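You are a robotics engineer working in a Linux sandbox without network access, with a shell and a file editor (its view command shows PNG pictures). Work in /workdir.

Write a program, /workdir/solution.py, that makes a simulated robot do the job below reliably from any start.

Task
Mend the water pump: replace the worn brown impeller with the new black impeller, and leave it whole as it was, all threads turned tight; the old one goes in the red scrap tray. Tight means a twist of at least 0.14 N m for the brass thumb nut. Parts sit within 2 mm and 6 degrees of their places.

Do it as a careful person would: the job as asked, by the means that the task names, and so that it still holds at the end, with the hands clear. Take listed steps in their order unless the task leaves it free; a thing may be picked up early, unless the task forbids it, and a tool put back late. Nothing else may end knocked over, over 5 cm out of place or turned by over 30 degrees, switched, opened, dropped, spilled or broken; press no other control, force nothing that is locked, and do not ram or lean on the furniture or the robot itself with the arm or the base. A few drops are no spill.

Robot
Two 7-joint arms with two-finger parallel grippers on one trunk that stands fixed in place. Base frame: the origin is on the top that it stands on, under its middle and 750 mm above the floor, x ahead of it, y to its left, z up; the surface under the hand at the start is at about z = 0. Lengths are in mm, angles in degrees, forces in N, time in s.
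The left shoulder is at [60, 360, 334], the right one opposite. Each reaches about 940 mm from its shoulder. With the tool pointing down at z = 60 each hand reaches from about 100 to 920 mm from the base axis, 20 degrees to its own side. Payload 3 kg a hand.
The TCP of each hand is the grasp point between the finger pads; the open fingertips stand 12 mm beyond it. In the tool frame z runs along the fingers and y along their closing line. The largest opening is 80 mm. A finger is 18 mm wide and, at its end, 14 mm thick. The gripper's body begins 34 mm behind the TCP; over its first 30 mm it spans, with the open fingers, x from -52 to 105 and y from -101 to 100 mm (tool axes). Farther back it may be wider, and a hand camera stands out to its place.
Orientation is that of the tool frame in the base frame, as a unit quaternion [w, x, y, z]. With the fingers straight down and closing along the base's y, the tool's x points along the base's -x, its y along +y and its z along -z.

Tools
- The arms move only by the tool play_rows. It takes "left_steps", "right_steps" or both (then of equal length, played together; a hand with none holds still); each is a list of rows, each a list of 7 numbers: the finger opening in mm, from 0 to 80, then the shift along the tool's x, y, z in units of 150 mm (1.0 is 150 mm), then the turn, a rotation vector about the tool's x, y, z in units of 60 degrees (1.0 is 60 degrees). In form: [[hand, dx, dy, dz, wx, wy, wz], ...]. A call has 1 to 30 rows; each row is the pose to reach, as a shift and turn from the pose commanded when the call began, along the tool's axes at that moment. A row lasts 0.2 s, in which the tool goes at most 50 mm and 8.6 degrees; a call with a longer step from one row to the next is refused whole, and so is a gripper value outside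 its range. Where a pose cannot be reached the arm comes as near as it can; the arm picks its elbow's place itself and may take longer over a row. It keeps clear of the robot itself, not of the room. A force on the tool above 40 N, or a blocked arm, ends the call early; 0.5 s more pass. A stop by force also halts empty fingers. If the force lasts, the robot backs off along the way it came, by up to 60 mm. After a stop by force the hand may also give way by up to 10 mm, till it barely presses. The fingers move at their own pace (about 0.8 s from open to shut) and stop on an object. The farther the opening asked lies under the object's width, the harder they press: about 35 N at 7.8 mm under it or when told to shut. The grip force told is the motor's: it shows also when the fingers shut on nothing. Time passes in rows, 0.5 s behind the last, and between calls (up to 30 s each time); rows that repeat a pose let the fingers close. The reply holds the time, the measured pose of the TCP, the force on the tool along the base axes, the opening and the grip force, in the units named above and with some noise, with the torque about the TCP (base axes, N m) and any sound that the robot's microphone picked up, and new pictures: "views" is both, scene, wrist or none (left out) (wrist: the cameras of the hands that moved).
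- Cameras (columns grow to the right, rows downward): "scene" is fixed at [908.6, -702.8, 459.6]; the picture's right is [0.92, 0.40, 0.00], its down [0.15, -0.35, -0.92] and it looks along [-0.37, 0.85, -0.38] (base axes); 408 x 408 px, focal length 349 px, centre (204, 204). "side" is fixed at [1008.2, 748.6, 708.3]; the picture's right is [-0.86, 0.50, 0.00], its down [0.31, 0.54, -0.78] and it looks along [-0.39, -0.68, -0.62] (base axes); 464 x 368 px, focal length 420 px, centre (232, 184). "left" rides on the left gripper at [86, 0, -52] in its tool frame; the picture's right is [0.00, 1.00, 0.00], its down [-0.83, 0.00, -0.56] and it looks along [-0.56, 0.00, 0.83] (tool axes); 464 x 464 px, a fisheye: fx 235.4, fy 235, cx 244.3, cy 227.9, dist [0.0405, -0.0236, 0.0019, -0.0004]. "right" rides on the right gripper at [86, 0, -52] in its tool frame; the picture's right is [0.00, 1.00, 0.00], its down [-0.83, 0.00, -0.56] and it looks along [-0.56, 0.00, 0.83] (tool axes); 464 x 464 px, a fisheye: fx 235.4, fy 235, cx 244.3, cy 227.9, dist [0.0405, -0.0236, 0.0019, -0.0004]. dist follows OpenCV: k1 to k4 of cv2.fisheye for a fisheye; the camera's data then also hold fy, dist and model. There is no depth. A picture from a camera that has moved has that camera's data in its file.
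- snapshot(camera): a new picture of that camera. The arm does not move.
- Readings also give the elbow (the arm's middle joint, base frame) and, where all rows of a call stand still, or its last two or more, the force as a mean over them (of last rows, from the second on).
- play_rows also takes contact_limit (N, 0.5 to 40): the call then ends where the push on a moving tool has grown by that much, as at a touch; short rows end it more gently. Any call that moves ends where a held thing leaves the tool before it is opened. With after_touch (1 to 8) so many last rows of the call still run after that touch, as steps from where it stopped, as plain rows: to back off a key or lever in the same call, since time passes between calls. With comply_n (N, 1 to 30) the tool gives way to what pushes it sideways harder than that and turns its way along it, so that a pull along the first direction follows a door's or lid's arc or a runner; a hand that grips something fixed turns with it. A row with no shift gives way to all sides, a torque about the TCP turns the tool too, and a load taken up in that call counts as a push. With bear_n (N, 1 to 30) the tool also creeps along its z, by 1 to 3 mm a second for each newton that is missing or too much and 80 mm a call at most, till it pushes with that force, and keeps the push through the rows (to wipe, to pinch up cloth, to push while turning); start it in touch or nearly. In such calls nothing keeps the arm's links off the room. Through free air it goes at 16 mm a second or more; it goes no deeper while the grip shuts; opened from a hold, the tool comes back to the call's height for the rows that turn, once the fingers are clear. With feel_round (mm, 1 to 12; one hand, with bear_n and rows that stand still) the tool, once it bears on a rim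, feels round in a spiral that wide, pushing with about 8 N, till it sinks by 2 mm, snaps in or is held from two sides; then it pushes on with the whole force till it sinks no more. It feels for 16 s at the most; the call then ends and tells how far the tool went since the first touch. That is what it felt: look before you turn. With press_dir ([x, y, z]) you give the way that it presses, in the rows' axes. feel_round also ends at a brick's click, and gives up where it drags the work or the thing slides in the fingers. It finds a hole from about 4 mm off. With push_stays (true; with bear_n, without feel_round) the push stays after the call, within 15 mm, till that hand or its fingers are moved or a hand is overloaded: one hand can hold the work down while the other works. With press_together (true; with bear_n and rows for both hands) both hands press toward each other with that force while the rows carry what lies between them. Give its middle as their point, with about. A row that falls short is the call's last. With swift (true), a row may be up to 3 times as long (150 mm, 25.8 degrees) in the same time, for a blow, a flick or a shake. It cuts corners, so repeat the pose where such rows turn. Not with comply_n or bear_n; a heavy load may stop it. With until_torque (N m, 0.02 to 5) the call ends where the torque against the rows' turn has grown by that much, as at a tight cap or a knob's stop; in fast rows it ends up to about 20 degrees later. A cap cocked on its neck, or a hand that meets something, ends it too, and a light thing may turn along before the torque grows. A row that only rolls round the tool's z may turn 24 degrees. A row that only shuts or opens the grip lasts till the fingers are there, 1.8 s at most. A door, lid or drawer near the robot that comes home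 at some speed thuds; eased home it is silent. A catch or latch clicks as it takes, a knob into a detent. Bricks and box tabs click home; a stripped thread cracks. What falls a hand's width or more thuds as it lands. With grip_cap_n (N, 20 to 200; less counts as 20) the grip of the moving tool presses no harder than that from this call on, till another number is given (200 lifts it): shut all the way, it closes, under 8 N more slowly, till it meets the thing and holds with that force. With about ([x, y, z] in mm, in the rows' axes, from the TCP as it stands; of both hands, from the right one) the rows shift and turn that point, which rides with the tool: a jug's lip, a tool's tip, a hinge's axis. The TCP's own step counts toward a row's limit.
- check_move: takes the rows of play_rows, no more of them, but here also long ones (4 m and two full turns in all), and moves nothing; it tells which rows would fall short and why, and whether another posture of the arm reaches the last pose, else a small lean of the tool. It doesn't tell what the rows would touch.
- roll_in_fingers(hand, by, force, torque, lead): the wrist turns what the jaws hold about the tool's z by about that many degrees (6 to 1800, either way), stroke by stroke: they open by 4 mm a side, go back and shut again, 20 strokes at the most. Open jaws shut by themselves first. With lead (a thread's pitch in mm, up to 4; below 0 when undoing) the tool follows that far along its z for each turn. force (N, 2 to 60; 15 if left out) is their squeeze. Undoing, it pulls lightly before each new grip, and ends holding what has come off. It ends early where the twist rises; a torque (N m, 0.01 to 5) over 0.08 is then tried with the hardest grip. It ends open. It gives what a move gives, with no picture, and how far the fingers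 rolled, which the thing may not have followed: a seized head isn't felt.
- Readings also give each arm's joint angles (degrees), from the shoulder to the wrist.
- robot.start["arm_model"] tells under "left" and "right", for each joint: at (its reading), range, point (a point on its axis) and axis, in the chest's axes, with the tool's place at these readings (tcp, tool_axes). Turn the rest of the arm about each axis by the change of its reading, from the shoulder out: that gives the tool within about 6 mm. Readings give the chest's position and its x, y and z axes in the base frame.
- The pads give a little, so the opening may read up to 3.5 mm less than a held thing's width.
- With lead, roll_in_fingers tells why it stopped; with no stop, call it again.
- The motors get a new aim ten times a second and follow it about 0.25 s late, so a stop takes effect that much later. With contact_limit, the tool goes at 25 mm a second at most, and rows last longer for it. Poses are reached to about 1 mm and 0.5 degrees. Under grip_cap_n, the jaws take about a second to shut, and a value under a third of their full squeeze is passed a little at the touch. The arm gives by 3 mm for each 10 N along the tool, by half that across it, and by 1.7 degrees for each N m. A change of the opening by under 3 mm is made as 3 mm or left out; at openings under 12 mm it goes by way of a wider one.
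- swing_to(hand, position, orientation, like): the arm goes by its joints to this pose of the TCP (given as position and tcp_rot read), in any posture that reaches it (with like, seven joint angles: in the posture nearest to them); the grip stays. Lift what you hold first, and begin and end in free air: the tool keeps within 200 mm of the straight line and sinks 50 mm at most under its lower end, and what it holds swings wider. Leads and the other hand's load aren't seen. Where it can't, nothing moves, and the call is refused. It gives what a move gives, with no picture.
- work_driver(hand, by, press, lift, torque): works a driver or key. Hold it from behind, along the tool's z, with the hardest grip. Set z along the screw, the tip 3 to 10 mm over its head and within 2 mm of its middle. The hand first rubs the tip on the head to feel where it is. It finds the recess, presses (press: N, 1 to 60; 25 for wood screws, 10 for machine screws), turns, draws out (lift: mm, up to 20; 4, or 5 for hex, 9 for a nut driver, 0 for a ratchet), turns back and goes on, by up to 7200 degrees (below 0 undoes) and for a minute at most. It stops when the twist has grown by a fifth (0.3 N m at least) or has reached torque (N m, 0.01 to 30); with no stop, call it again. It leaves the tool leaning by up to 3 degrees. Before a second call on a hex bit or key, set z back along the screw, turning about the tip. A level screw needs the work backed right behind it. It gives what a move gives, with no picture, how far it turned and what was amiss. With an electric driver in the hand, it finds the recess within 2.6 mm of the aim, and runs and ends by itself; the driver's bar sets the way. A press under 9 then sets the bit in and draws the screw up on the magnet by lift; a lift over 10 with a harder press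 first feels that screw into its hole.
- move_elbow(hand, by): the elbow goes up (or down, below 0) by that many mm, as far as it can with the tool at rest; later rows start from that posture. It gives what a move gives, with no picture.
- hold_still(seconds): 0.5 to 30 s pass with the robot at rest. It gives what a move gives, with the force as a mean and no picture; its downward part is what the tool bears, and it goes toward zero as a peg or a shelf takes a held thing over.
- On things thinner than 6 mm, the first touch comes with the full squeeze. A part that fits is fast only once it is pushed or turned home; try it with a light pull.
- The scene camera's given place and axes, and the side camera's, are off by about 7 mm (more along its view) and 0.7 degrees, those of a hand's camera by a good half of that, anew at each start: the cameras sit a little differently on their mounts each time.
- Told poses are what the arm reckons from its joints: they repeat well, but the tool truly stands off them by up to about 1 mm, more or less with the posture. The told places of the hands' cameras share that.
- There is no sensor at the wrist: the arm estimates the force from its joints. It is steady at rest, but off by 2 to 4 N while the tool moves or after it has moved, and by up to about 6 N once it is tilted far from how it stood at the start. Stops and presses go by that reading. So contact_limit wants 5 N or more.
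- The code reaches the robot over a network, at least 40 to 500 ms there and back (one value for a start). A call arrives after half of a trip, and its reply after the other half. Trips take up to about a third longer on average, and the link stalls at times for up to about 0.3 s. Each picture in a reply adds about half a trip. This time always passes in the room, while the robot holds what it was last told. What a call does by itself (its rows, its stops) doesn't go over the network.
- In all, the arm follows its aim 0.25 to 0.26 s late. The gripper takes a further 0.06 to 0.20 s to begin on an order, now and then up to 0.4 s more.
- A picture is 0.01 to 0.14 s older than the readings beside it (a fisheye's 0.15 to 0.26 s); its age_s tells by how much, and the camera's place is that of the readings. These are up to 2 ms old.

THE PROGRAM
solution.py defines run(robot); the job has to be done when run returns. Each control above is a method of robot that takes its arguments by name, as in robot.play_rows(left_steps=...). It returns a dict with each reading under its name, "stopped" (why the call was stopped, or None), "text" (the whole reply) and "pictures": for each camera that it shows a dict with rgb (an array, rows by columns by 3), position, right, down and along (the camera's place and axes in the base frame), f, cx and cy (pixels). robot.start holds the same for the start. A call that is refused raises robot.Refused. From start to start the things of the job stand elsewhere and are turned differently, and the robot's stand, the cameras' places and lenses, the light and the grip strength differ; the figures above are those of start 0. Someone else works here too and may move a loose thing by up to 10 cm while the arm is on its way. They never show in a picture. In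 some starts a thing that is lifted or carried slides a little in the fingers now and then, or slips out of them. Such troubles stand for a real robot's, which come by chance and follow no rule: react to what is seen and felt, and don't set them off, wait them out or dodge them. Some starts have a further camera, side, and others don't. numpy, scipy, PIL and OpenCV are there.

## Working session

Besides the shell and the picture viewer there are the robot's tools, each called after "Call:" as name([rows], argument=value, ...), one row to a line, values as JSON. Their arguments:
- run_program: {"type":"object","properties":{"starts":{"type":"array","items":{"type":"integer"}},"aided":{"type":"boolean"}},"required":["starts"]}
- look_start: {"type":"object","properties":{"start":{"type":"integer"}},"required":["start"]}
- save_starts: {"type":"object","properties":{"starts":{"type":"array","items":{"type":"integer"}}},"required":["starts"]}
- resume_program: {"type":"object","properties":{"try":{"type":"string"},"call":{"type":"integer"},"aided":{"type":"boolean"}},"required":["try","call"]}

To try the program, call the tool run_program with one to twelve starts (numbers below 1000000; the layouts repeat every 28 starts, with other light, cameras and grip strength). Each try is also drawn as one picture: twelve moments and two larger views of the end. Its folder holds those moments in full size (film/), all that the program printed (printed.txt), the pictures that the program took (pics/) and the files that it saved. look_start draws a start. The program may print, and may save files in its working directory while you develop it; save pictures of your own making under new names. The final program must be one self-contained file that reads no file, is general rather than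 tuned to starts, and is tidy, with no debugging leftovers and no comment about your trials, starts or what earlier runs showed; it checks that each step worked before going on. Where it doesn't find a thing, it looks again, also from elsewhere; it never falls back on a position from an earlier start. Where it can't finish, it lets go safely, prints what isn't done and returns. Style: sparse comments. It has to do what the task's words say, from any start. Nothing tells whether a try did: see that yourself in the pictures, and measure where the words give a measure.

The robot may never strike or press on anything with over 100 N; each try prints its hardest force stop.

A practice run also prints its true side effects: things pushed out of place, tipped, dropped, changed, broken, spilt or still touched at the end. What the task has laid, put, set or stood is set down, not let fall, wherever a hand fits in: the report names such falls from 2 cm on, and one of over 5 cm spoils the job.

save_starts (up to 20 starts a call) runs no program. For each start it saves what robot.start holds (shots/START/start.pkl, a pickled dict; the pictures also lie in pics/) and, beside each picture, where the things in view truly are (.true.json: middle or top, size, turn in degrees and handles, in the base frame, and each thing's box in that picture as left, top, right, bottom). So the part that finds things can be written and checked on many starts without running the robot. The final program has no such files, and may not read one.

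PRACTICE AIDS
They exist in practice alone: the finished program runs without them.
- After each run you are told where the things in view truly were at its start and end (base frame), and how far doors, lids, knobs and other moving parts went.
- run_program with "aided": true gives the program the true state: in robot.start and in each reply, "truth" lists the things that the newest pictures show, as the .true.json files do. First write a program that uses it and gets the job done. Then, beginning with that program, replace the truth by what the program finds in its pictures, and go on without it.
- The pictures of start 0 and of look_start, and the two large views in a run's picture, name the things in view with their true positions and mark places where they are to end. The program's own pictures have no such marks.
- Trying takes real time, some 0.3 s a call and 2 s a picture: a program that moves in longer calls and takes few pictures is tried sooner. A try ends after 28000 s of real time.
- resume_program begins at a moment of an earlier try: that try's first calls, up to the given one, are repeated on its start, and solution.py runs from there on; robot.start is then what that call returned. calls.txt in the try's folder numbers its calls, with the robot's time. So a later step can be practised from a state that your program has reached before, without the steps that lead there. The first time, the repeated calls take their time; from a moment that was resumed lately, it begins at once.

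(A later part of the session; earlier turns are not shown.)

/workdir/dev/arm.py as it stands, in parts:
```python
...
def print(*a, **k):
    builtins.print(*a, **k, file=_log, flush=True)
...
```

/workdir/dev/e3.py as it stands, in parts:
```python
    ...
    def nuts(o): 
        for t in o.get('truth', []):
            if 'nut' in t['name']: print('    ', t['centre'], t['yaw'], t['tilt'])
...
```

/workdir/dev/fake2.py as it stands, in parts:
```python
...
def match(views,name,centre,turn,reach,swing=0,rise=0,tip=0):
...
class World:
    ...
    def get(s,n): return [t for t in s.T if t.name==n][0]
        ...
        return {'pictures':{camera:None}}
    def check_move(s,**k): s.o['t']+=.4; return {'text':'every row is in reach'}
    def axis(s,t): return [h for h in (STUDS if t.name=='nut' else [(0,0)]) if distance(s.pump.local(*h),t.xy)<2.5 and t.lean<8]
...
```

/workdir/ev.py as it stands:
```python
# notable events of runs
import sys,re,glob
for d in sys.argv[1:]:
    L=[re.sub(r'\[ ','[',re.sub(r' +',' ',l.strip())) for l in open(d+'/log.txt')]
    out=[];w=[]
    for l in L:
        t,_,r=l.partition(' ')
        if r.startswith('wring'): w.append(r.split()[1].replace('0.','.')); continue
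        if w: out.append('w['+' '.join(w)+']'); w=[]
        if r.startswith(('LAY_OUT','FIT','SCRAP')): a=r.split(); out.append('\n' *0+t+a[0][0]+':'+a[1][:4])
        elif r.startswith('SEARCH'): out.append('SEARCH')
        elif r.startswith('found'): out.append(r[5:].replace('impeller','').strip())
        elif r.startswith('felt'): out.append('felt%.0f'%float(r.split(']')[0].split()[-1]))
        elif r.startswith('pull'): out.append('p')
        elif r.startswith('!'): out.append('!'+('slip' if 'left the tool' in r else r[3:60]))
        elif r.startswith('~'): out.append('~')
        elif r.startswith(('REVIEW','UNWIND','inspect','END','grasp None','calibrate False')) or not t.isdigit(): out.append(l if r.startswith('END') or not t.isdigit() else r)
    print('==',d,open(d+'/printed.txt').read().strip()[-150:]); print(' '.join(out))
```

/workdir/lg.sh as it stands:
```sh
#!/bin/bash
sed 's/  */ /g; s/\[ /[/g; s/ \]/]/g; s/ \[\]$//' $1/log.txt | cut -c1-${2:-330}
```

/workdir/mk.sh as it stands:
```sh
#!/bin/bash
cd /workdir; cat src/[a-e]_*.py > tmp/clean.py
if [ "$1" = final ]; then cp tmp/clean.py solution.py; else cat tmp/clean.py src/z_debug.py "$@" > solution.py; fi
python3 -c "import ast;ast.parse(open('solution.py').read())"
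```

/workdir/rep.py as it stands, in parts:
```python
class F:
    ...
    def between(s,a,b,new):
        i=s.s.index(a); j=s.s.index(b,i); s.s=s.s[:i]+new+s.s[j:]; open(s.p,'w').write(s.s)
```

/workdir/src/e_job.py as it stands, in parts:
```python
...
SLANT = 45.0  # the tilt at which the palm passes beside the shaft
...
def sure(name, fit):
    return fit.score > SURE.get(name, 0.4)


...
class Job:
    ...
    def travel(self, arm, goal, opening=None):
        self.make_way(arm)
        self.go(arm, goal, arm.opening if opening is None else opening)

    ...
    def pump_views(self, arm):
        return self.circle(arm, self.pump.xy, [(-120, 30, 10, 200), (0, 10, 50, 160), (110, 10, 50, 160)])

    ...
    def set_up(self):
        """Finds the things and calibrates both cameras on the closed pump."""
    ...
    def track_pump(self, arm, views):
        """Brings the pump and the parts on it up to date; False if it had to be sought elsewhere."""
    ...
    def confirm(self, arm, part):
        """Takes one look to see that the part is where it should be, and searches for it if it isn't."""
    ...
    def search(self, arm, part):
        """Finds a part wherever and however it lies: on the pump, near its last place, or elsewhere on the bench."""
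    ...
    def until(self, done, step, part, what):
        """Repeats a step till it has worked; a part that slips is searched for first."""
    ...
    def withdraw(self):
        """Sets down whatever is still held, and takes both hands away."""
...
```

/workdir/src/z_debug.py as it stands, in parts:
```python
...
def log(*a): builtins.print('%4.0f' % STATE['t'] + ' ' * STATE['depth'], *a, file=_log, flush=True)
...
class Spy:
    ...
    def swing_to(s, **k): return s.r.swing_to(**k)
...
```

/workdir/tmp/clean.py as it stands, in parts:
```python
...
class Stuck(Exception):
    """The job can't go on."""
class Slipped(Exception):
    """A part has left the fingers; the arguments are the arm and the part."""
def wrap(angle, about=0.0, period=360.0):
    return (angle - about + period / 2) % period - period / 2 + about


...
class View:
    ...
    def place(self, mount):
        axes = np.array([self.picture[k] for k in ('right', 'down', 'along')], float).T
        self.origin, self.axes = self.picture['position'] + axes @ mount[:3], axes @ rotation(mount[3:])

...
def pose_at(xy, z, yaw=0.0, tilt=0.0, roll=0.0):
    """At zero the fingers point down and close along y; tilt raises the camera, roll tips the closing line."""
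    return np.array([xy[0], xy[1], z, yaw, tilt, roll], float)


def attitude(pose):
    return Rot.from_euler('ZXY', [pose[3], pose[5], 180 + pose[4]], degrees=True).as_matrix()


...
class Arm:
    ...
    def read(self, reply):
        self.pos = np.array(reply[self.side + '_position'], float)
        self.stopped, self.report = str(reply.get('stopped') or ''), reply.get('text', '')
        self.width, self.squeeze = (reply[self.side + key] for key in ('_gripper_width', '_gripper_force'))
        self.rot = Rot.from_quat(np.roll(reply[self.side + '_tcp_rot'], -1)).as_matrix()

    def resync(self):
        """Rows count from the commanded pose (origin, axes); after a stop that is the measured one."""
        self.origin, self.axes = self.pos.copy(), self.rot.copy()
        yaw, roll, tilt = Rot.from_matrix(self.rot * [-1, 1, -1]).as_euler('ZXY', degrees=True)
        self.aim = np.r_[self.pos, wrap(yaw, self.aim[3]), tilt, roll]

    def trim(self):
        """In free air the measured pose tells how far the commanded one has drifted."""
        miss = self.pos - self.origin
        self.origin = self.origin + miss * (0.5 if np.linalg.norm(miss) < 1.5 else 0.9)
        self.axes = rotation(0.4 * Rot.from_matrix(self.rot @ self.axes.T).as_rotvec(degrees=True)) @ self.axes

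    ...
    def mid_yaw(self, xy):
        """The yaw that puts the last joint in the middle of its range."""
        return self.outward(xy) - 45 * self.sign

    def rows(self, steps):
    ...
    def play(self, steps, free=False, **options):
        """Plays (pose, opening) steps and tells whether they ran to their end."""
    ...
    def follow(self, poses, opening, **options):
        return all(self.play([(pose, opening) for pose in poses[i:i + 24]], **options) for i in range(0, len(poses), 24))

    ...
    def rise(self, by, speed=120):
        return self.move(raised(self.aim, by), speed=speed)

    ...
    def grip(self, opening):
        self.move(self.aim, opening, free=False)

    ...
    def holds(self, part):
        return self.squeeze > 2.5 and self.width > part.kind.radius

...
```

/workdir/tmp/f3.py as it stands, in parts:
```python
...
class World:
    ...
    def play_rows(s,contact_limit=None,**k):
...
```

Call:
run_program(starts=[113,115,116,118,120,122], aided=false)

```text
start 113: the program ran to its end; ended at 1075 s after 529 calls; force stops 0; side effects: none; picture: runs/026_start113/film.png
truly, at the start (base frame, mm): water pump base middle [408.0, -4.0, 63.0], turned 73.0 degrees; black impeller middle [709.0, -316.0, 18.0], turned -79.0 degrees; cream pump housing middle [408.0, -4.0, 59.0], turned 73.0 degrees; blue slinger ring middle [408.0, -4.0, 81.0], turned 73.0 degrees; brass thumb nut middle [355.0, -40.0, 59.0], turned 73.0 degrees; brass thumb nut middle [385.0, 55.0, 59.0], turned 73.0 degrees; brass thumb nut middle [432.0, -64.0, 59.0], turned 73.0 degrees; brass thumb nut middle [461.0, 31.0, 59.0], turned 73.0 degrees; red scrap tray top [550.0, 316.0, 4.0], turned 91.0 degrees; red scrap tray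 middle [550.0, 316.0, 15.0], turned 91.0 degrees; pump board middle [445.0, -300.0, 5.0], turned 90.0 degrees; new part board middle [645.0, -295.0, 11.0], turned 90.0 degrees
truly, at the end (base frame, mm): water pump base middle [408.0, -4.0, 63.0], turned 73.0 degrees; black impeller middle [408.0, -4.0, 53.0], turned 12.0 degrees; cream pump housing middle [408.0, -4.0, 58.0], turned 73.0 degrees; blue slinger ring middle [408.0, -4.0, 80.0], turned 73.0 degrees; brass thumb nut middle [354.0, -40.0, 59.0], turned -37.0 degrees; brass thumb nut middle [384.0, 56.0, 59.0], turned 11.0 degrees; brass thumb nut middle [431.0, -64.0, 59.0], turned -12.0 degrees; brass thumb nut middle [461.0, 32.0, 59.0], turned 173.0 degrees; worn brown impeller middle [551.0, 317.0, 15.0], turned 61.0 degrees; red scrap tray top [550.0, 316.0, 4.0], turned 91.0 degrees; plug tester hood middle [182.0, 750.0, 127.0], turned to -0.0 degrees (shut 0.0, open 100.0); spark plug tester test key middle [266.0, 772.0, 50.0], slid to -0.0 (shut 0.0, open 2.0); red scrap tray middle [550.0, 316.0, 15.0], turned 91.0 degrees; pump board middle [445.0, -300.0, 5.0], turned 90.0 degrees
truly, parts that move: plug tester hood turns from 0 (shut) to 100 (open) degrees: -0 at the start, -0 to -0 on the way, -0 at the end; spark plug tester test key slides from 0 (shut) to 2 (open) mm: -0 at the start, -0 to -0 on the way, -0 at the end

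start 115: the program ran to its end; ended at 1135 s after 559 calls; force stops 0; side effects: none; picture: runs/026_start115/film.png
truly, at the start (base frame, mm): water pump base middle [458.0, 127.0, 63.0], turned 46.0 degrees; black impeller middle [691.0, -207.0, 20.0], turned -74.0 degrees; cream pump housing middle [458.0, 127.0, 59.0], turned 46.0 degrees; blue slinger ring middle [458.0, 127.0, 81.0], turned 46.0 degrees; brass thumb nut middle [394.0, 119.0, 59.0], turned 46.0 degrees; brass thumb nut middle [464.0, 190.0, 59.0], turned 46.0 degrees; brass thumb nut middle [452.0, 63.0, 59.0], turned 46.0 degrees; brass thumb nut middle [522.0, 135.0, 59.0], turned 46.0 degrees; red scrap tray top [543.0, 355.0, 4.0], turned 92.0 degrees; red scrap tray middle [543.0, 355.0, 15.0], turned 92.0 degrees; pump board middle [445.0, -200.0, 5.0], turned 90.0 degrees; water pump leaflet middle [165.0, -7.0, 133.0], turned 90.0 degrees; new part board middle [657.0, -195.0, 11.0], turned 88.0 degrees
truly, at the end (base frame, mm): water pump base middle [458.0, 126.0, 63.0], turned 46.0 degrees; black impeller middle [459.0, 126.0, 53.0], turned -15.0 degrees; cream pump housing middle [459.0, 126.0, 58.0], turned 46.0 degrees; blue slinger ring middle [458.0, 126.0, 80.0], turned 46.0 degrees; brass thumb nut middle [395.0, 118.0, 59.0], turned 33.0 degrees; brass thumb nut middle [464.0, 190.0, 59.0], turned 17.0 degrees; brass thumb nut middle [452.0, 63.0, 59.0], turned 133.0 degrees; brass thumb nut middle [522.0, 134.0, 59.0], turned -82.0 degrees; worn brown impeller middle [543.0, 354.0, 15.0], turned 60.0 degrees; red scrap tray top [543.0, 355.0, 4.0], turned 92.0 degrees; used spark plug middle [426.0, 745.0, 45.0], turned 0.0 degrees;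 used spark plug middle [390.0, 745.0, 45.0], turned 0.0 degrees; spark plug block middle [426.0, 745.0, 15.0], turned 0.0 degrees; red scrap tray middle [543.0, 355.0, 15.0], turned 92.0 degrees; trolling motor tiller middle [344.0, -813.0, 56.0], turned to -35.0 degrees (shut -35.0, open 35.0)
truly, parts that move: trolling motor tiller turns from -35 (shut) to 35 (open) degrees: -35 at the start, -35 to -35 on the way, -35 at the end

start 116: the program ran to its end; ended at 1052 s after 499 calls; force stops 0; side effects: none; picture: runs/026_start116/film.png
truly, at the start (base frame, mm): water pump base middle [546.0, 16.0, 63.0], turned 163.0 degrees; black impeller middle [696.0, -263.0, 20.0], turned 24.0 degrees; cream pump housing middle [546.0, 16.0, 59.0], turned 163.0 degrees; blue slinger ring middle [546.0, 16.0, 81.0], turned 163.0 degrees; brass thumb nut middle [582.0, -36.0, 59.0], turned 163.0 degrees; brass thumb nut middle [486.0, -8.0, 59.0], turned 163.0 degrees; brass thumb nut middle [605.0, 40.0, 59.0], turned 163.0 degrees; brass thumb nut middle [510.0, 69.0, 59.0], turned 163.0 degrees; red scrap tray top [542.0, 287.0, 4.0], turned 92.0 degrees; red scrap tray middle [542.0, 287.0, 15.0], turned 92.0 degrees; pump board middle [445.0, -300.0, 5.0], turned 90.0 degrees; new part board middle [645.0, -295.0, 11.0], turned 90.0 degrees
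truly, at the end (base frame, mm): water pump base middle [545.0, 16.0, 63.0], turned 163.0 degrees; black impeller middle [545.0, 16.0, 53.0], turned -17.0 degrees; cream pump housing middle [545.0, 16.0, 58.0], turned 163.0 degrees; blue slinger ring middle [544.0, 15.0, 80.0], turned 163.0 degrees; brass thumb nut middle [581.0, -37.0, 59.0], turned 36.0 degrees; brass thumb nut middle [485.0, -8.0, 59.0], turned -8.0 degrees; brass thumb nut middle [604.0, 40.0, 59.0], turned -178.0 degrees; brass thumb nut middle [508.0, 68.0, 59.0], turned -25.0 degrees; worn brown impeller middle [546.0, 288.0, 15.0], turned -121.0 degrees; red scrap tray top [542.0, 287.0, 4.0], turned 92.0 degrees; pump board middle [445.0, -300.0, 5.0], turned 90.0 degrees; red scrap tray middle [542.0, 287.0, 15.0], turned 92.0 degrees
truly, parts that move: plug tester hood turns from 0 (shut) to 100 (open) degrees: -0 at the start, -0 to -0 on the way, -0 at the end; spark plug tester test key slides from 0 (shut) to 2 (open) mm: -0 at the start, -0 to -0 on the way, -0 at the end

start 118: the program ran to its end; ended at 1278 s after 603 calls; force stops 0; side effects: none; picture: runs/026_start118/film.png
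truly, at the start (base frame, mm): water pump base middle [574.0, 108.0, 63.0], turned 113.0 degrees; black impeller middle [708.0, -255.0, 11.0], turned 84.0 degrees; cream pump housing middle [574.0, 108.0, 59.0], turned 113.0 degrees; blue slinger ring middle [574.0, 108.0, 81.0], turned 113.0 degrees; brass thumb nut middle [556.0, 47.0, 59.0], turned 113.0 degrees; brass thumb nut middle [518.0, 139.0, 59.0], turned 113.0 degrees; brass thumb nut middle [630.0, 78.0, 59.0], turned 113.0 degrees; brass thumb nut middle [592.0, 170.0, 59.0], turned 113.0 degrees; red scrap tray top [535.0, 394.0, 4.0], turned 91.0 degrees; new part board middle [660.0, -170.0, 11.0], turned 96.0 degrees; pump board middle [445.0, -200.0, 5.0], turned 90.0 degrees; red scrap tray middle [535.0, 394.0, 15.0], turned 91.0 degrees; water pump leaflet middle [190.0, 82.0, 133.0], turned 89.0 degrees
truly, at the end (base frame, mm): water pump base middle [573.0, 108.0, 63.0], turned 112.0 degrees; black impeller middle [574.0, 108.0, 53.0], turned -128.0 degrees; cream pump housing middle [574.0, 108.0, 58.0], turned 112.0 degrees; blue slinger ring middle [574.0, 108.0, 80.0], turned 112.0 degrees; brass thumb nut middle [555.0, 46.0, 59.0], turned 123.0 degrees; brass thumb nut middle [518.0, 139.0, 59.0], turned 130.0 degrees; brass thumb nut middle [629.0, 77.0, 59.0], turned -3.0 degrees; brass thumb nut middle [592.0, 169.0, 59.0], turned 17.0 degrees; worn brown impeller middle [536.0, 393.0, 15.0], turned 58.0 degrees; red scrap tray top [535.0, 394.0, 4.0], turned 91.0 degrees; used spark plug middle [426.0, 745.0, 45.0], turned 0.0 degrees; used spark plug middle [390.0, 745.0, 45.0], turned 0.0 degrees; red scrap tray middle [535.0, 394.0, 15.0], turned 91.0 degrees; spark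 plug block middle [426.0, 745.0, 15.0], turned 0.0 degrees; trolling motor tiller middle [344.0, -813.0, 56.0], turned to -35.0 degrees (shut -35.0, open 35.0)
truly, parts that move: trolling motor tiller turns from -35 (shut) to 35 (open) degrees: -35 at the start, -35 to -35 on the way, -35 at the end

start 120: the program ran to its end; ended at 1040 s after 526 calls; force stops 2, the hardest at 40 N; side effects: none; picture: runs/026_start120/film.png
truly, at the start (base frame, mm): water pump base middle [440.0, -27.0, 63.0], turned 131.0 degrees; black impeller middle [599.0, -242.0, 18.0], turned 33.0 degrees; cream pump housing middle [440.0, -27.0, 59.0], turned 131.0 degrees; blue slinger ring middle [440.0, -27.0, 81.0], turned 131.0 degrees; brass thumb nut middle [442.0, -91.0, 59.0], turned 131.0 degrees; brass thumb nut middle [377.0, -15.0, 59.0], turned 131.0 degrees; brass thumb nut middle [503.0, -39.0, 59.0], turned 131.0 degrees; brass thumb nut middle [438.0, 37.0, 59.0], turned 131.0 degrees; red scrap tray top [560.0, 315.0, 4.0], turned 88.0 degrees; pump board middle [445.0, -300.0, 5.0], turned 90.0 degrees; new part board middle [652.0, -307.0, 11.0], turned 88.0 degrees; red scrap tray middle [560.0, 315.0, 15.0], turned 88.0 degrees
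truly, at the end (base frame, mm): water pump base middle [438.0, -28.0, 63.0], turned 130.0 degrees; black impeller middle [438.0, -28.0, 53.0], turned -170.0 degrees; cream pump housing middle [438.0, -28.0, 58.0], turned 130.0 degrees; blue slinger ring middle [438.0, -29.0, 80.0], turned 131.0 degrees; brass thumb nut middle [440.0, -92.0, 59.0], turned -119.0 degrees; brass thumb nut middle [375.0, -16.0, 59.0], turned -72.0 degrees; brass thumb nut middle [501.0, -41.0, 59.0], turned -73.0 degrees; brass thumb nut middle [436.0, 36.0, 59.0], turned -92.0 degrees; worn brown impeller middle [560.0, 315.0, 15.0], turned 61.0 degrees; red scrap tray top [560.0, 315.0, 4.0], turned 88.0 degrees; used spark plug middle [426.0, 645.0, 45.0], turned 0.0 degrees; used spark plug middle [390.0, 645.0, 45.0], turned 0.0 degrees; spark plug block middle [426.0, 645.0, 15.0], turned 0.0 degrees; invoice pad middle [480.0, 800.0, 4.0], turned 90.0 degrees; red scrap tray middle [560.0, 315.0, 15.0], turned 88.0 degrees; pump board middle [445.0, -300.0, 5.0], turned 90.0 degrees
truly, parts that move: plug tester hood turns from 0 (shut) to 100 (open) degrees: -0 at the start, -0 to -0 on the way, -0 at the end; spark plug tester test key slides from 0 (shut) to 2 (open) mm: -0 at the start, -0 to -0 on the way, -0 at the end

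start 122: the program ran to its end; ended at 1329 s after 573 calls; force stops 1, the hardest at 40 N; side effects: none; picture: runs/026_start122/film.png
truly, at the start (base frame, mm): water pump base middle [505.0, -11.0, 63.0], turned 97.0 degrees; black impeller middle [706.0, -317.0, 19.0], turned 131.0 degrees; cream pump housing middle [505.0, -11.0, 59.0], turned 97.0 degrees; blue slinger ring middle [505.0, -11.0, 81.0], turned 97.0 degrees; brass thumb nut middle [472.0, -65.0, 59.0], turned 97.0 degrees; brass thumb nut middle [459.0, 34.0, 59.0], turned 97.0 degrees; brass thumb nut middle [551.0, -55.0, 59.0], turned 97.0 degrees; brass thumb nut middle [538.0, 44.0, 59.0], turned 97.0 degrees; red scrap tray top [547.0, 266.0, 4.0], turned 90.0 degrees; new part board middle [645.0, -295.0, 11.0], turned 90.0 degrees; red scrap tray middle [547.0, 266.0, 15.0], turned 90.0 degrees; pump board middle [445.0, -300.0, 5.0], turned 90.0 degrees
truly, at the end (base frame, mm): water pump base middle [501.0, -11.0, 63.0], turned 96.0 degrees; black impeller middle [501.0, -11.0, 53.0], turned -146.0 degrees; cream pump housing middle [501.0, -11.0, 58.0], turned 96.0 degrees; blue slinger ring middle [501.0, -12.0, 80.0], turned 170.0 degrees; brass thumb nut middle [466.0, -65.0, 59.0], turned -75.0 degrees; brass thumb nut middle [457.0, 35.0, 59.0], turned 116.0 degrees; brass thumb nut middle [546.0, -57.0, 59.0], turned 117.0 degrees; brass thumb nut middle [536.0, 42.0, 59.0], turned -72.0 degrees; worn brown impeller middle [551.0, 267.0, 15.0], turned 0.0 degrees; red scrap tray top [547.0, 266.0, 4.0], turned 90.0 degrees; pump board middle [445.0, -300.0, 5.0], turned 90.0 degrees; red scrap tray middle [547.0, 266.0, 15.0], turned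 90.0 degrees
truly, parts that move: plug tester hood turns from 0 (shut) to 100 (open) degrees: -0 at the start, -0 to -0 on the way, -0 at the end; spark plug tester test key slides from 0 (shut) to 2 (open) mm: -0 at the start, -0 to -0 on the way, -0 at the end
```

```bash
cd /workdir && python3 ev.py runs/026_* 2>&1 | cut -c1-260 | head -90; cat runs/026_*/printed.txt
```

```text
== runs/026_start113 
SEARCH new  [708.3 -316.1 16.7] lean 17 97L:nut p 173L:nut p 238L:nut p 306L:nut p 376L:ring 399L:hous 421L:cup 450L:worn 470S:worn 502F:new 502L:new 526F:new !slip SEARCH new  [435. -210.2 18.7] lean 1 562F:new !slip felt58 606F:cup 632F:hous 657F:ring felt92
== runs/026_start115 
SEARCH new  [691.7 -206.5 20. ] lean 0 94L:nut p 169L:nut p 244L:nut p 309L:nut p p 392L:ring 416L:hous 440L:cup 467L:worn 486S:worn !slip 515F:new 515L:new !slip 540F:new !slip felt60 570F:cup 595F:hous 620F:ring felt92 649F:nut !slip SEARCH nut [388.3 -275. 
== runs/026_start116 
SEARCH new  [696.2 -263.6 18.5] lean 0 99L:nut p 177L:nut p 246L:nut p 317L:nut p p 400L:ring 425L:hous 450L:cup 479L:worn 502S:worn 536F:new 536L:new 562F:new felt60 598F:cup 625F:hous 653F:ring felt91 688F:nut 711F:nut w[1 1 1] 770F:nut felt76 793F:nut w[1 1
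== runs/026_start118 
SEARCH new  [707.8 -254.9 11. ] lean 0 100L:nut p 176L:nut p 244L:nut p 313L:nut p 389L:ring 414L:hous 440L:cup 470L:worn 493S:worn !slip SEARCH worn  [414. -112. 20.] lean 0 539S:worn !slip SEARCH worn  [413.6 -112.4 20. ] lean 0 584S:worn !slip 618F:new 618L
== runs/026_start120 
SEARCH new  [599.5 -242.7 16.6] lean 17 93L:nut p 167L:nut p 230L:nut p 295L:nut !'nd): the force on the tool passed its limit at 40 N (the !'nd): the force on the tool passed its limit at 40 N (the p p 378L:ring 402L:hous 426L:cup 457L:worn 479S:worn !slip SE
== runs/026_start122 
SEARCH new  [705.8 -315.6 18.2] lean 21 105L:nut p 188L:nut p 260L:nut p p 350L:nut p 429L:ring !slip SEARCH ring [502. -194.4 14. ] lean 0 475L:hous 507L:cup 541L:worn REVIEW SEARCH housing [388.7 -251.1 26. ] lean 0 618S:worn 656F:new 656L:new 686F:new felt6
```

View /workdir/runs/026_start122/film.png

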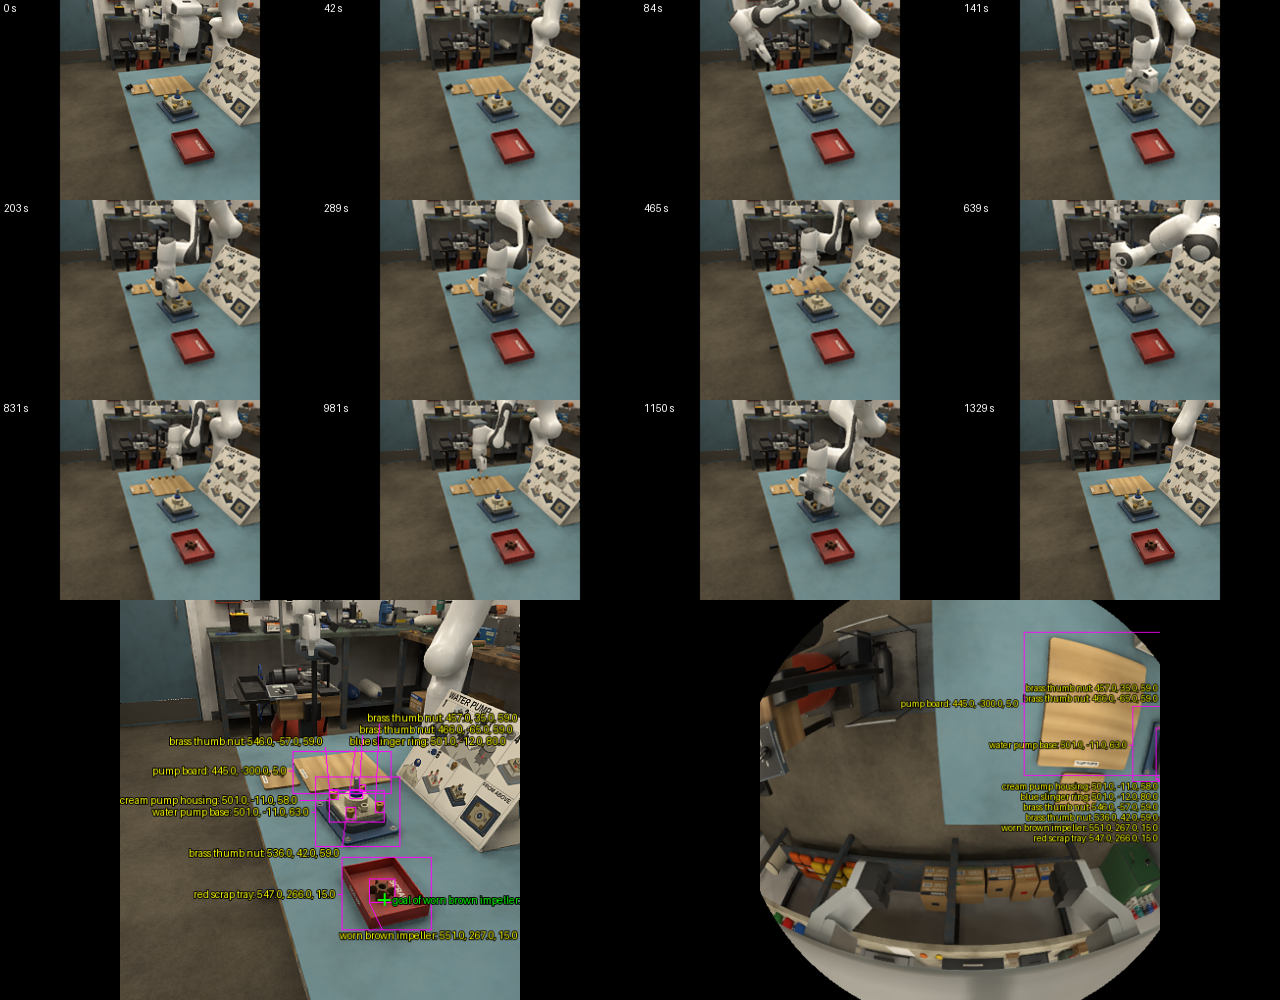

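```bash
cd /workdir && for s in 120 122; do echo == $s; ./lg.sh runs/026_start$s 230 | grep -n -B4 -A4 "passed its limit" ; done; for s in 113 115 116 118 120 122; do python3 ev.py runs/026_start$s | tail -1 | cut -c250-1200; done
```

```text
== 120
30- 295 . #23 nut 0.59 d [-1.8 -0.9 0.] 
31- 295 LAY_OUT nut
32- 303 . #24 pump 0.77 d [-0.2 -0.4 0.] 
33- 303 . #24 nut 0.73 d [0.9 -0.1 0.] 
34: 325 ! ['nd): the force on the tool passed its limit at 40 N (the readings are from after the stop)'] [375.2 -15.1 71.9] [-0.2 -3.2 0.2]
35: 328 ! ['nd): the force on the tool passed its limit at 40 N (the readings are from after the stop)'] [373.7 -15.7 71.8] [0.8 -2.9 -0.4]
36- 347 pull [0.2 -0.7 -4.2] 19.8
37- 362 pull [-0.4 -0.4 -0.3] 20.5
38- 375 ease [-0.8 0.1 1.4] [-1.1 -1.4 -1.1] w 20.5 34.2
39- 378 . #25 nut 0.58 d [-2. -1.2 0.] 
== 122
ring felt92 696F:nut 718F:nut w[0 1 1 1] 786F:nut felt76 811F:nut w[1 1 1] 869F:nut felt76 892F:nut w[0 1 1 1] 961F:nut 983F:nut w[1 1 1] inspect 1075 END
88.3 -275. 19. ] lean 0 689F:nut !slip SEARCH nut [402. -181.3 19. ] lean 0 731F:nut 758F:nut w[1 1 1] 815F:nut felt75 855F:nut w[0 1 1 1] 924F:nut felt76 950F:nut w[0 1 1 1] 1017F:nut felt75 1046F:nut w[1 1 1] inspect 1135 END
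F:nut w[1 1 1] 852F:nut 875F:nut w[1 1 1] 934F:nut felt76 958F:nut w[1 1 1] inspect 1052 END
8F:new 618L:new !slip SEARCH new  [708.7 -254.2 11. ] lean 0 659F:new 659L:new !slip SEARCH new  [708.1 -254. 11. ] lean 0 708F:new 708L:new 741F:new !slip felt60 777F:cup 804F:hous 832F:ring felt91 874F:nut 901F:nut w[1 1 1] 957F:nut felt76 983F:nut w[0 0 1 1 1] 1069F:nut felt75 1093F:nut w[0 1 1 1] 1164F:nut 1189F:nut w[1 1 1] inspect 1278 END
rn !slip SEARCH !' far as the arm can: row 9 (row 9: the arm is stretched; worn  [430.7 -208.9 20. ] lean 0 523S:worn 553F:new 553L:new 577F:new felt59 611F:cup 639F:hous 666F:ring felt92 701F:nut felt76 730F:nut w[1 1 1] 782F:nut 804F:nut w[1 1 1] 856F:nut felt75 882F:nut w[1 1 1] 933F:nut felt76 954F:nut w[1 1 1] inspect 1040 END
F:new felt65 725F:cup 756F:hous 787F:ring felt92 821F:nut 849F:nut w[0 1 1 1] 925F:nut SEARCH nut [484.5 -394.9 19. ] lean 0 968F:nut felt75 1017F:nut w[0 1 1 1] 1092F:nut felt75 1118F:nut w[1 1 1] 1181F:nut 1208F:nut w[1 0 1 1 1] inspect 1328 END
```

```bash
cd /workdir && ./lg.sh runs/026_start122 200 | grep -n -B3 -A3 '!' | head -50; grep -n -i "force" runs/026_start122/calls.txt | head -5 | cut -c1-300; echo; sed -n 1,3p runs/026_start120/calls.txt | cut -c1-200; awk '$0 ~ /3[012][0-9]\.[0-9]/' runs/026_start120/calls.txt | head -0; grep -n "stop" runs/026_start12[02]/calls.txt | head | cut -c1-260
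```

```text
39- 435 . #26 pump 0.89 d [0.5 0.2 0.] 
40- 435 . #26 ring 0.67 d [0.3 -0.8 0.] 
41- 435 grasp [504. -6.9 92.5 97.3 45. 0.]
42: 449 ! ['stopped in row 10 (right hand): the held thing left the tool'] [506.2 -233.8 87.8] [-1.1 0.4 1.5]
43- 452 SEARCH ring
44- 456 . #28 hunt ring 0.85 [501.7 -194.2 14.] lean 0 
45- 475 . #31 hunt ring 0.69 [502. -194.4 14.] lean 0 

1 0.4 s snapshot
2 0.9 s snapshot
3 3.8 s play_rows
```

```bash
cd /workdir && ./lg.sh runs/026_start122 160 | grep -n "ease\|felt\|REVIEW\|pull" | cut -c1-110 | head -60; ls runs/026_start122
```

```text
16: 171 pull [0.1 0. -0.2] 19.6
17: 186 ease [0.1 -0.3 1.] [0.1 0.2 1.9] w 19.6 39.5
22: 247 pull [0.3 -0.5 0.1] 19.6
23: 257 ease [0.3 -0. 1.4] [-0.6 -0.7 1.7] w 19.6 40.2
28: 319 pull [-0.1 -0.9 -4.6] 21.0
29: 335 pull [-0.1 -0.6 -0.1] 19.6
30: 347 ease [0.1 0.2 1.2] [1.3 -0.2 -1.3] w 19.6 39.9
35: 412 pull [0.2 -0.3 -0.6] 19.9
36: 426 ease [0.5 -0.3 0.8] [0.3 -1.2 -1.8] w 19.9 39.5
51: 504 ease [1. -0.2 2.] [-0.5 0.9 5.5] w 59.5 39.6
58: 533 ease [0.3 0.3 1.9] [-1.9 0.4 3.9] w 53.2 40.4
66: 562 ease [0.6 -0.2 32.3] [-0.6 0. 1.1] w 46.9 39.8
67: 563 REVIEW
83: 615 ease [0.1 0.2 1.7] [-5.2 0.1 6.4] w 46.9 40.0
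89: 653 ease [0.4 -0.2 0.9] [0.9 2.3 1.3] w 36.8 10.3
95: 683 ease [0.4 -0.1 0.8] [0.2 -0.2 0.5] w 37.1 9.1
102: 709 ease [0.4 0.1 81.] [2. -0.5 -0.6] w 45.1 40.7
103: 722 felt [503.6 -8.6 64.7] 46.5
111: 753 ease [-0.1 -0. 1.3] [-1.1 -1.5 3.6] w 53.2 39.5
119: 783 ease [-0. -0.3 1.] [-0.8 -1.6 1.9] w 59.8 39.7
127: 812 ease [-0.2 -0.1 47.8] [-1. -0.5 -2.2] w 28.0 14.4
128: 818 felt [504.3 -8. 91.6] 30.4
135: 848 ease [0.7 -1.5 2.1] [4.3 -1.5 -1.] w 19.9 39.6
154: 996 ease [-0.3 -0.3 9.8] [-1.8 -0.3 -4.1] w 19.6 39.5
155:1014 felt [548.7 -55.4 75.2] 19.6
167:1115 ease [0.3 -0.7 9.9] [0.5 1.1 -1.2] w 19.9 40.1
168:1117 felt [536.6 44. 75.2] 19.6
179:1207 ease [1.1 -0.8 2.] [4.9 0.8 -1.5] w 19.6 40.1
calls.txt
film
film.png
log.txt
meta.json
pics
printed.txt
solution.py
```

```bash
cd /workdir && ./lg.sh runs/026_start118 170 | sed -n '/^ *493/,/^ *777/p' | grep -v "^ *[0-9]* \. #[0-9]* \(pump\|open\)" | head -70
```

```text
 493 . #34 worn impeller 0.70 d [-0.1 0. 0.] 
 493 SCRAP worn impeller
 504 . #35 worn impeller 0.71 d [0.1 0.3 0.] 
 504 grasp [413.8 -110.7 26. -60.9 0. -0.]
 512 ! ['stopped in row 1 (left hand): the held thing left the tool'] [413.6 -111.1 31.2] [-1.1 -1.2 0.3]
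 514 SEARCH worn impeller
 519 . #37 hunt worn impeller 0.75 [415.1 -112.1 20.] lean 180 
 539 . #40 hunt worn impeller 0.76 [414. -112. 20.] lean 0 
 539 found worn impeller [414. -112. 20.] lean 0 
 539 SCRAP worn impeller
 550 . #41 worn impeller 0.72 d [-0. 0.3 0.] 
 550 grasp [414. -111.7 26. -59.7 0. 0.]
 557 ! ['stopped in row 1 (left hand): the held thing left the tool'] [413.6 -111.6 26.8] [-1.5 -1.7 0.8]
 560 SEARCH worn impeller
 564 . #43 hunt worn impeller 0.74 [414.4 -111.9 20.] lean 180 
 584 . #46 hunt worn impeller 0.75 [413.6 -112.4 20.] lean 0 
 584 found worn impeller [413.6 -112.4 20.] lean 0 
 584 SCRAP worn impeller
 597 . #47 worn impeller 0.70 d [0.1 1.3 0.] 
 597 grasp [413.7 -111.1 26. -58.1 0. 0.]
 603 ! ['stopped in row 1 (left hand): the held thing left the tool'] [414.1 -110.9 26.1] [-1.3 -1.1 1.1]
 610 . #48 tray 0.63 d [-0. 0.1 0.] 
 615 ease [0.1 -0.5 1.] [-2.9 0.2 5.4] w 36.3 11.9
 618 . #49 worn impeller 0.64 d [0.1 0.1 0.] 
 618 FIT new impeller
 618 LAY_OUT new impeller
 625 . #50 new impeller 0.65 d [-0.3 0.5 0.] 
 625 grasp [707.6 -254.4 17. -36.5 -15. -0.]
 632 ! ['stopped in row 1 (right hand): the held thing left the tool'] [707.4 -254.2 19.5] [0.4 -1.6 -0.9]
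 634 SEARCH new impeller
 639 . #52 hunt new impeller 0.75 [709.1 -253.7 -2.2] lean 6 
 659 . #55 hunt new impeller 0.73 [708.7 -254.2 11.] lean 180 
 659 found new impeller [708.7 -254.2 11.] lean 0 
 659 FIT new impeller
 659 LAY_OUT new impeller
 674 . #56 new impeller 0.72 d [-0.1 0.1 0.] 
 674 grasp [708.6 -254.1 17. -35.7 -15. 0.]
 680 ! ['stopped in row 1 (right hand): the held thing left the tool'] [708.7 -255. 22.5] [0.3 -1.1 0.4]
 683 SEARCH new impeller
 687 . #58 hunt new impeller 0.75 [708.2 -254.1 2.3] lean 6 
 708 . #61 hunt new impeller 0.74 [708.1 -254. 11.] lean 180 
 708 found new impeller [708.1 -254. 11.] lean 0 
 708 FIT new impeller
 708 LAY_OUT new impeller
 722 . #62 new impeller 0.60 d [0.1 -0.1 0.] 
 722 grasp [708.2 -254.1 17. -36.5 -15. 0.]
 738 ease [0.1 0.1 1.3] [1.6 -0.9 1.6] w 36.3 11.2
 741 . #63 new impeller 0.75 d [0.3 0.8 0.] 
 741 FIT new impeller
 745 . #64 new impeller 0.88 d [-0. -0. 0.] 
 745 grasp [431. -109.7 26. 0.5 45. -0.]
 751 ! ['stopped in row 1 (right hand): the held thing left the tool'] [430.8 -109.7 26.] [-1.7 3.3 4.]
 758 . #65 new impeller 0.70 d [0.1 0.4 -1.] 
 762 ease [0.2 0.2 82.3] [2.4 0.2 1.4] w 45.5 44.3
 774 felt [573.3 109.6 59.6] 46.9
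```

```bash
cd /workdir && awk '$2>505 && $2<516' runs/026_start118/calls.txt; awk '$2>552 && $2<561' runs/026_start118/calls.txt; cp solution.py tmp/sol_026.py; cat > solution.py <<'E'
import numpy as np
def run(robot):
    h='left'
    def show(o,tag): print(tag,o.get('stopped'),o[h+'_position'],o[h+'_gripper_width'],o[h+'_gripper_force'],[ (t['centre'],t['yaw'],t['tilt']) for t in o.get('truth',[]) if 'worn' in t['name'] and 'centre' in t])
    show(robot.start,'start')
    show(robot.play_rows(left_steps=[[35,0,0,0,0,0,0]]*2),'hold')
    show(robot.play_rows(left_steps=[[35,0,0,-i*10/150,0,0,0] for i in range(1,4)],views='wrist'),'lift')
E
```

```text
219 506.7 s play_rows
220 507.6 s play_rows
221 509.5 s play_rows
222 511.0 s play_rows
223 511.6 s play_rows
224 512.9 s play_rows
225 514.3 s play_rows
240 552.4 s play_rows
241 553.4 s play_rows
242 555.3 s play_rows
243 556.4 s play_rows
244 557.1 s play_rows
245 558.2 s play_rows
246 559.5 s play_rows
```

Call:
resume_program(try="026_start118", call=223, aided=true)

```text
start 118: the program ran to its end; ended at 515 s after 2 calls; force stops 0; side effects: pump worn is still touched; picture: runs/027_start118/film.png
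truly, at the start (base frame, mm): water pump base middle [574.0, 108.0, 63.0], turned 113.0 degrees; black impeller middle [708.0, -255.0, 11.0], turned 84.0 degrees; cream pump housing middle [574.0, 108.0, 59.0], turned 113.0 degrees; blue slinger ring middle [574.0, 108.0, 81.0], turned 113.0 degrees; brass thumb nut middle [556.0, 47.0, 59.0], turned 113.0 degrees; brass thumb nut middle [518.0, 139.0, 59.0], turned 113.0 degrees; brass thumb nut middle [630.0, 78.0, 59.0], turned 113.0 degrees; brass thumb nut middle [592.0, 170.0, 59.0], turned 113.0 degrees; red scrap tray top [535.0, 394.0, 4.0], turned 91.0 degrees; new part board middle [660.0, -170.0, 11.0], turned 96.0 degrees; pump board middle [445.0, -200.0, 5.0], turned 90.0 degrees; red scrap tray middle [535.0, 394.0, 15.0], turned 91.0 degrees; water pump leaflet middle [190.0, 82.0, 133.0], turned 89.0 degrees
truly, at the end (base frame, mm): water pump base middle [574.0, 108.0, 63.0], turned 112.0 degrees; steel liner cup middle [495.0, -160.0, 22.0], turned 0.0 degrees; black impeller middle [708.0, -255.0, 11.0], turned 84.0 degrees; cream pump housing middle [395.0, -216.0, 26.0], turned 0.0 degrees; blue slinger ring middle [509.0, -247.0, 14.0], turned 0.0 degrees; brass thumb nut middle [534.0, -299.0, 19.0], turned -67.0 degrees; brass thumb nut middle [384.0, -295.0, 19.0], turned -13.0 degrees; brass thumb nut middle [482.0, -296.0, 19.0], turned 22.0 degrees; brass thumb nut middle [434.0, -296.0, 19.0], turned 1.0 degrees; worn brown impeller middle [414.0, -112.0, 50.0], turned 0.0 degrees; red scrap tray top [535.0, 394.0, 4.0], turned 91.0 degrees; pump board middle [445.0, -200.0, 5.0], turned 90.0 degrees; new part board middle [660.0, -170.0, 11.0], turned 96.0 degrees; water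 pump leaflet middle [190.0, 82.0, 133.0], turned 89.0 degrees; trolling motor tiller middle [344.0, -813.0, 56.0], turned to -35.0 degrees (shut -35.0, open 35.0)
truly, parts that move: trolling motor tiller turns from -35 (shut) to 35 (open) degrees: -35 at the start, -35 to -35 on the way, -35 at the end
start stopped in row 1 (left hand): the held thing left the tool; the commanded pose is now the measured one [413.7, -111.1, 31.5] 35.6 1.1 []
hold stopped in row 2 (left hand): the held thing left the tool; the commanded pose is now the measured one [413.8, -111.0, 31.8] 37.0 10.4 []
lift None [413.6, -111.1, 61.8] 36.3 10.6 [([414.0, -112.0, 50.0], 1.0, 0)]
```

```bash
cd /workdir && python3 - <<'E'
from rep import F
d=F('d_arm')
d.between('    def play(self','    def follow(self','''    def play(self, steps, free=False, tries=8, **options):
        """Plays (pose, opening) steps and tells whether they ran to their end."""
        self.read(self.robot.play_rows(**self.rows(steps), **options))
        self.aim, self.opening = steps[-1]
        self.origin, self.axes, self.parked = self.aim[:3], attitude(self.aim), False
        ended = not self.stopped and 'out of reach' not in self.report
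        if not ended:
            self.resync()
        elif free:
            self.trim()
        if self.load:
            part, alarm = self.load, 'left the tool' in self.stopped
            part.centre, part.turn = self.pos + self.rot @ self.offset, self.rot @ self.twist
            if not self.holds(part) or not tries:
                self.load = None
                raise Slipped(self, part)
            if alarm:
                nearest = np.argmin([np.linalg.norm(pose - self.aim) for pose, _ in steps])
                return self.play(steps[nearest:], free, tries - 1, **options)
        return ended

''')
d('''    def holds(self, part):
        return self.squeeze > 2.5 and self.width > part.kind.radius
''','''    def holds(self, part):
        """Flexing rubber can make a grip read as empty for a moment, so a doubtful reading is taken again."""
        if 'left the tool' in self.stopped or self.squeeze <= 2.5:
            self.read(self.robot.hold_still(seconds=1))
        return self.squeeze > 2.5 and self.width > part.kind.radius
''')
j=F('e_job')
j('''        self.things = []

    @staticmethod
    def part(''','''        self.things = []
        self.steps = [('take off', part) for part in self.nuts + [self.ring, self.housing, self.cup, self.worn]]
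        self.steps += [('scrap', self.worn)] + [('fit', part) for part in (self.new, self.cup, self.housing, self.ring)]
        self.steps += [('fit', self.nuts[i]) for i in (3, 1, 2, 0)]

    @staticmethod
    def part(''')
j.between('    def until(self','    # ------------------------------------------------------------ the nuts','')
j.between('    def inspect(self','    def withdraw(self','''    # ------------------------------------------------------------ the whole

    def achieve(self, what, part):
        """Repeats a step till it has worked; a part that slips is searched for first."""
        done, step = {'take off': (self.laid_out, self.lay_out), 'scrap': (self.scrapped, self.scrap),
                      'fit': (self.fitted, self.fit)}[what]
        for attempt in range(10):
            if done(part):
                return
            try:
                step(part)
            except Slipped as slip:
                arm, lost = slip.args
                arm.grip(lost.kind.opening)
                arm.rise(60)
                self.search(arm, lost)
        if not done(part):
            raise Stuck('could not %s the %s' % (what, part.name))

    def note_phase(self):
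        """Sees how the worn impeller sits on the shaft; the new one is to sit the same way."""
        yaw = wrap(self.pump.yaw + self.cup.approach, self.right.mid_yaw(self.pump.xy))
        self.travel(self.right, pose_at(self.pump.xy, 150, yaw, SLANT))
        self.confirm(self.right, self.worn)
        self.new.phase = self.worn.yaw - self.pump.yaw

    def inspect(self):
        """Looks the finished work over, and puts right what isn't in its place."""
        views = self.pump_views(self.right)
        self.track_pump(self.right, views)
        for part in [self.ring] + self.nuts:
            if not sure(part.name, match(views, part.name, part.centre, part.turn, 3)):
                self.search(self.right, part)
                self.achieve('fit', part)
        self.travel(self.left, pose_at(self.worn.xy, 90))
        self.confirm(self.left, self.worn)
        self.achieve('scrap', self.worn)

    def work(self):
        self.set_up()
        while self.steps:
            what, part = self.steps[0]
            if part is self.worn and part.mounted:
                self.note_phase()
            elif part is self.new:
                part.approach = self.worn.approach
            self.achieve(what, part)
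            self.steps.pop(0)
        self.inspect()

''')
j('''        print('The pump is not mended:', trouble)
''','''        print('The pump is not mended:', trouble)
        print('Not done:', ', '.join('%s the %s' % (what, part.name) for what, part in job.steps) or 'the last check')
''')
z=F('z_debug')
z("    def swing_to(s, **k)","    def hold_still(s, **k):\n        o = s.r.hold_still(**k); log('! doubt', o['left_gripper_width'], o['left_gripper_force'], o['right_gripper_width'], o['right_gripper_force'], o.get('stopped')); return o\n    def swing_to(s, **k)")
z("if notes and 'as much as' not in o['text']","if 'passed its limit' in o['text']: log('! FORCE', sys._getframe(2).f_code.co_name, sys._getframe(3).f_code.co_name, sys._getframe(4).f_code.co_name, o['text'][:150].replace('\\n', ' '))\n        elif notes and 'as much as' not in o['text']")
E
sed -i "s/^    def check_move(s,\*\*k): s.o/    def hold_still(s,seconds): s.o['stopped']=None; s.o['text']=''; return dict(s.o)\n&/" dev/fake2.py
cat rep.py; cat ev.py; ./mk.sh; grep -n "self.until\|until(" src/e_job.py; timeout 500 python3 dev/fake2.py "range(0,12)" 0.004 | cut -c1-200
```

```text
class F:
    def __init__(s,p): s.p='/workdir/src/'+p+'.py'; s.s=open(s.p).read()
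    def __call__(s,a,b):
        assert s.s.count(a)==1,(s.s.count(a),a); s.s=s.s.replace(a,b); open(s.p,'w').write(s.s)
    def between(s,a,b,new):
        i=s.s.index(a); j=s.s.index(b,i); s.s=s.s[:i]+new+s.s[j:]; open(s.p,'w').write(s.s)
# notable events of runs
import sys,re,glob
for d in sys.argv[1:]:
    L=[re.sub(r'\[ ','[',re.sub(r' +',' ',l.strip())) for l in open(d+'/log.txt')]
    out=[];w=[]
    for l in L:
        t,_,r=l.partition(' ')
        if r.startswith('wring'): w.append(r.split()[1].replace('0.','.')); continue
        if w: out.append('w['+' '.join(w)+']'); w=[]
        if r.startswith(('LAY_OUT','FIT','SCRAP')): a=r.split(); out.append('\n' *0+t+a[0][0]+':'+a[1][:4])
        elif r.startswith('SEARCH'): out.append('SEARCH')
        elif r.startswith('found'): out.append(r[5:].replace('impeller','').strip())
        elif r.startswith('felt'): out.append('felt%.0f'%float(r.split(']')[0].split()[-1]))
        elif r.startswith('pull'): out.append('p')
        elif r.startswith('!'): out.append('!'+('slip' if 'left the tool' in r else r[3:60]))
        elif r.startswith('~'): out.append('~')
        elif r.startswith(('REVIEW','UNWIND','inspect','END','grasp None','calibrate False')) or not t.isdigit(): out.append(l if r.startswith('END') or not t.isdigit() else r)
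    print('==',d,open(d+'/printed.txt').read().strip()[-150:]); print(' '.join(out))
0 OK  t 1298 pics 112 ['HIT 3 [438.4 138.6 120.5]', 'drop ring 0', 'HIT 5 [438.4 138.1 118.3]', 'moved housing', 'HIT 51 [438.  138.9  73. ]', 'drop nut 0', 'drop nut 0']
1 OK  t 1088 pics 80 ['moved nut', 'back housing', 'back cup']
2 OK  t 1075 pics 79 ['drop nut 90', 'moved nut', 'back new impeller']
3 OK  t 1241 pics 98 ['drop nut 180', 'back ring', 'back worn impeller', 'drop worn impeller 180', 'drop new impeller 0']
4 OK  t 1131 pics 89 ['drop ring 0', 'moved cup', 'back worn impeller', 'drop worn impeller 90', 'HIT 22 [541.8 286.7  42.5]']
5 OK  t 1309 pics 107 ['drop nut 90', 'drop nut 180', 'moved nut', 'drop nut 180', 'drop worn impeller 90', 'drop housing 20']
6 OK  t 1314 pics 105 ['moved new impeller', 'back new impeller', 'drop cup 180', 'drop nut 0', 'back nut', 'drop nut 90']
7 OK  t 1055 pics 74 ['moved cup', 'back cup']
8 OK  t 1101 pics 80 ['moved nut', 'HIT 3 [438.7 -25.7 120.5]', 'drop housing 0', 'HIT 18 [438.9 -25.5 106.1]']
9 OK  t 1068 pics 75 ['drop ring 0']
10 OK  t 1088 pics 80 ['drop worn impeller 0', 'moved new impeller']
11 OK  t 1071 pics 78 ['moved nut', 'back housing']
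```

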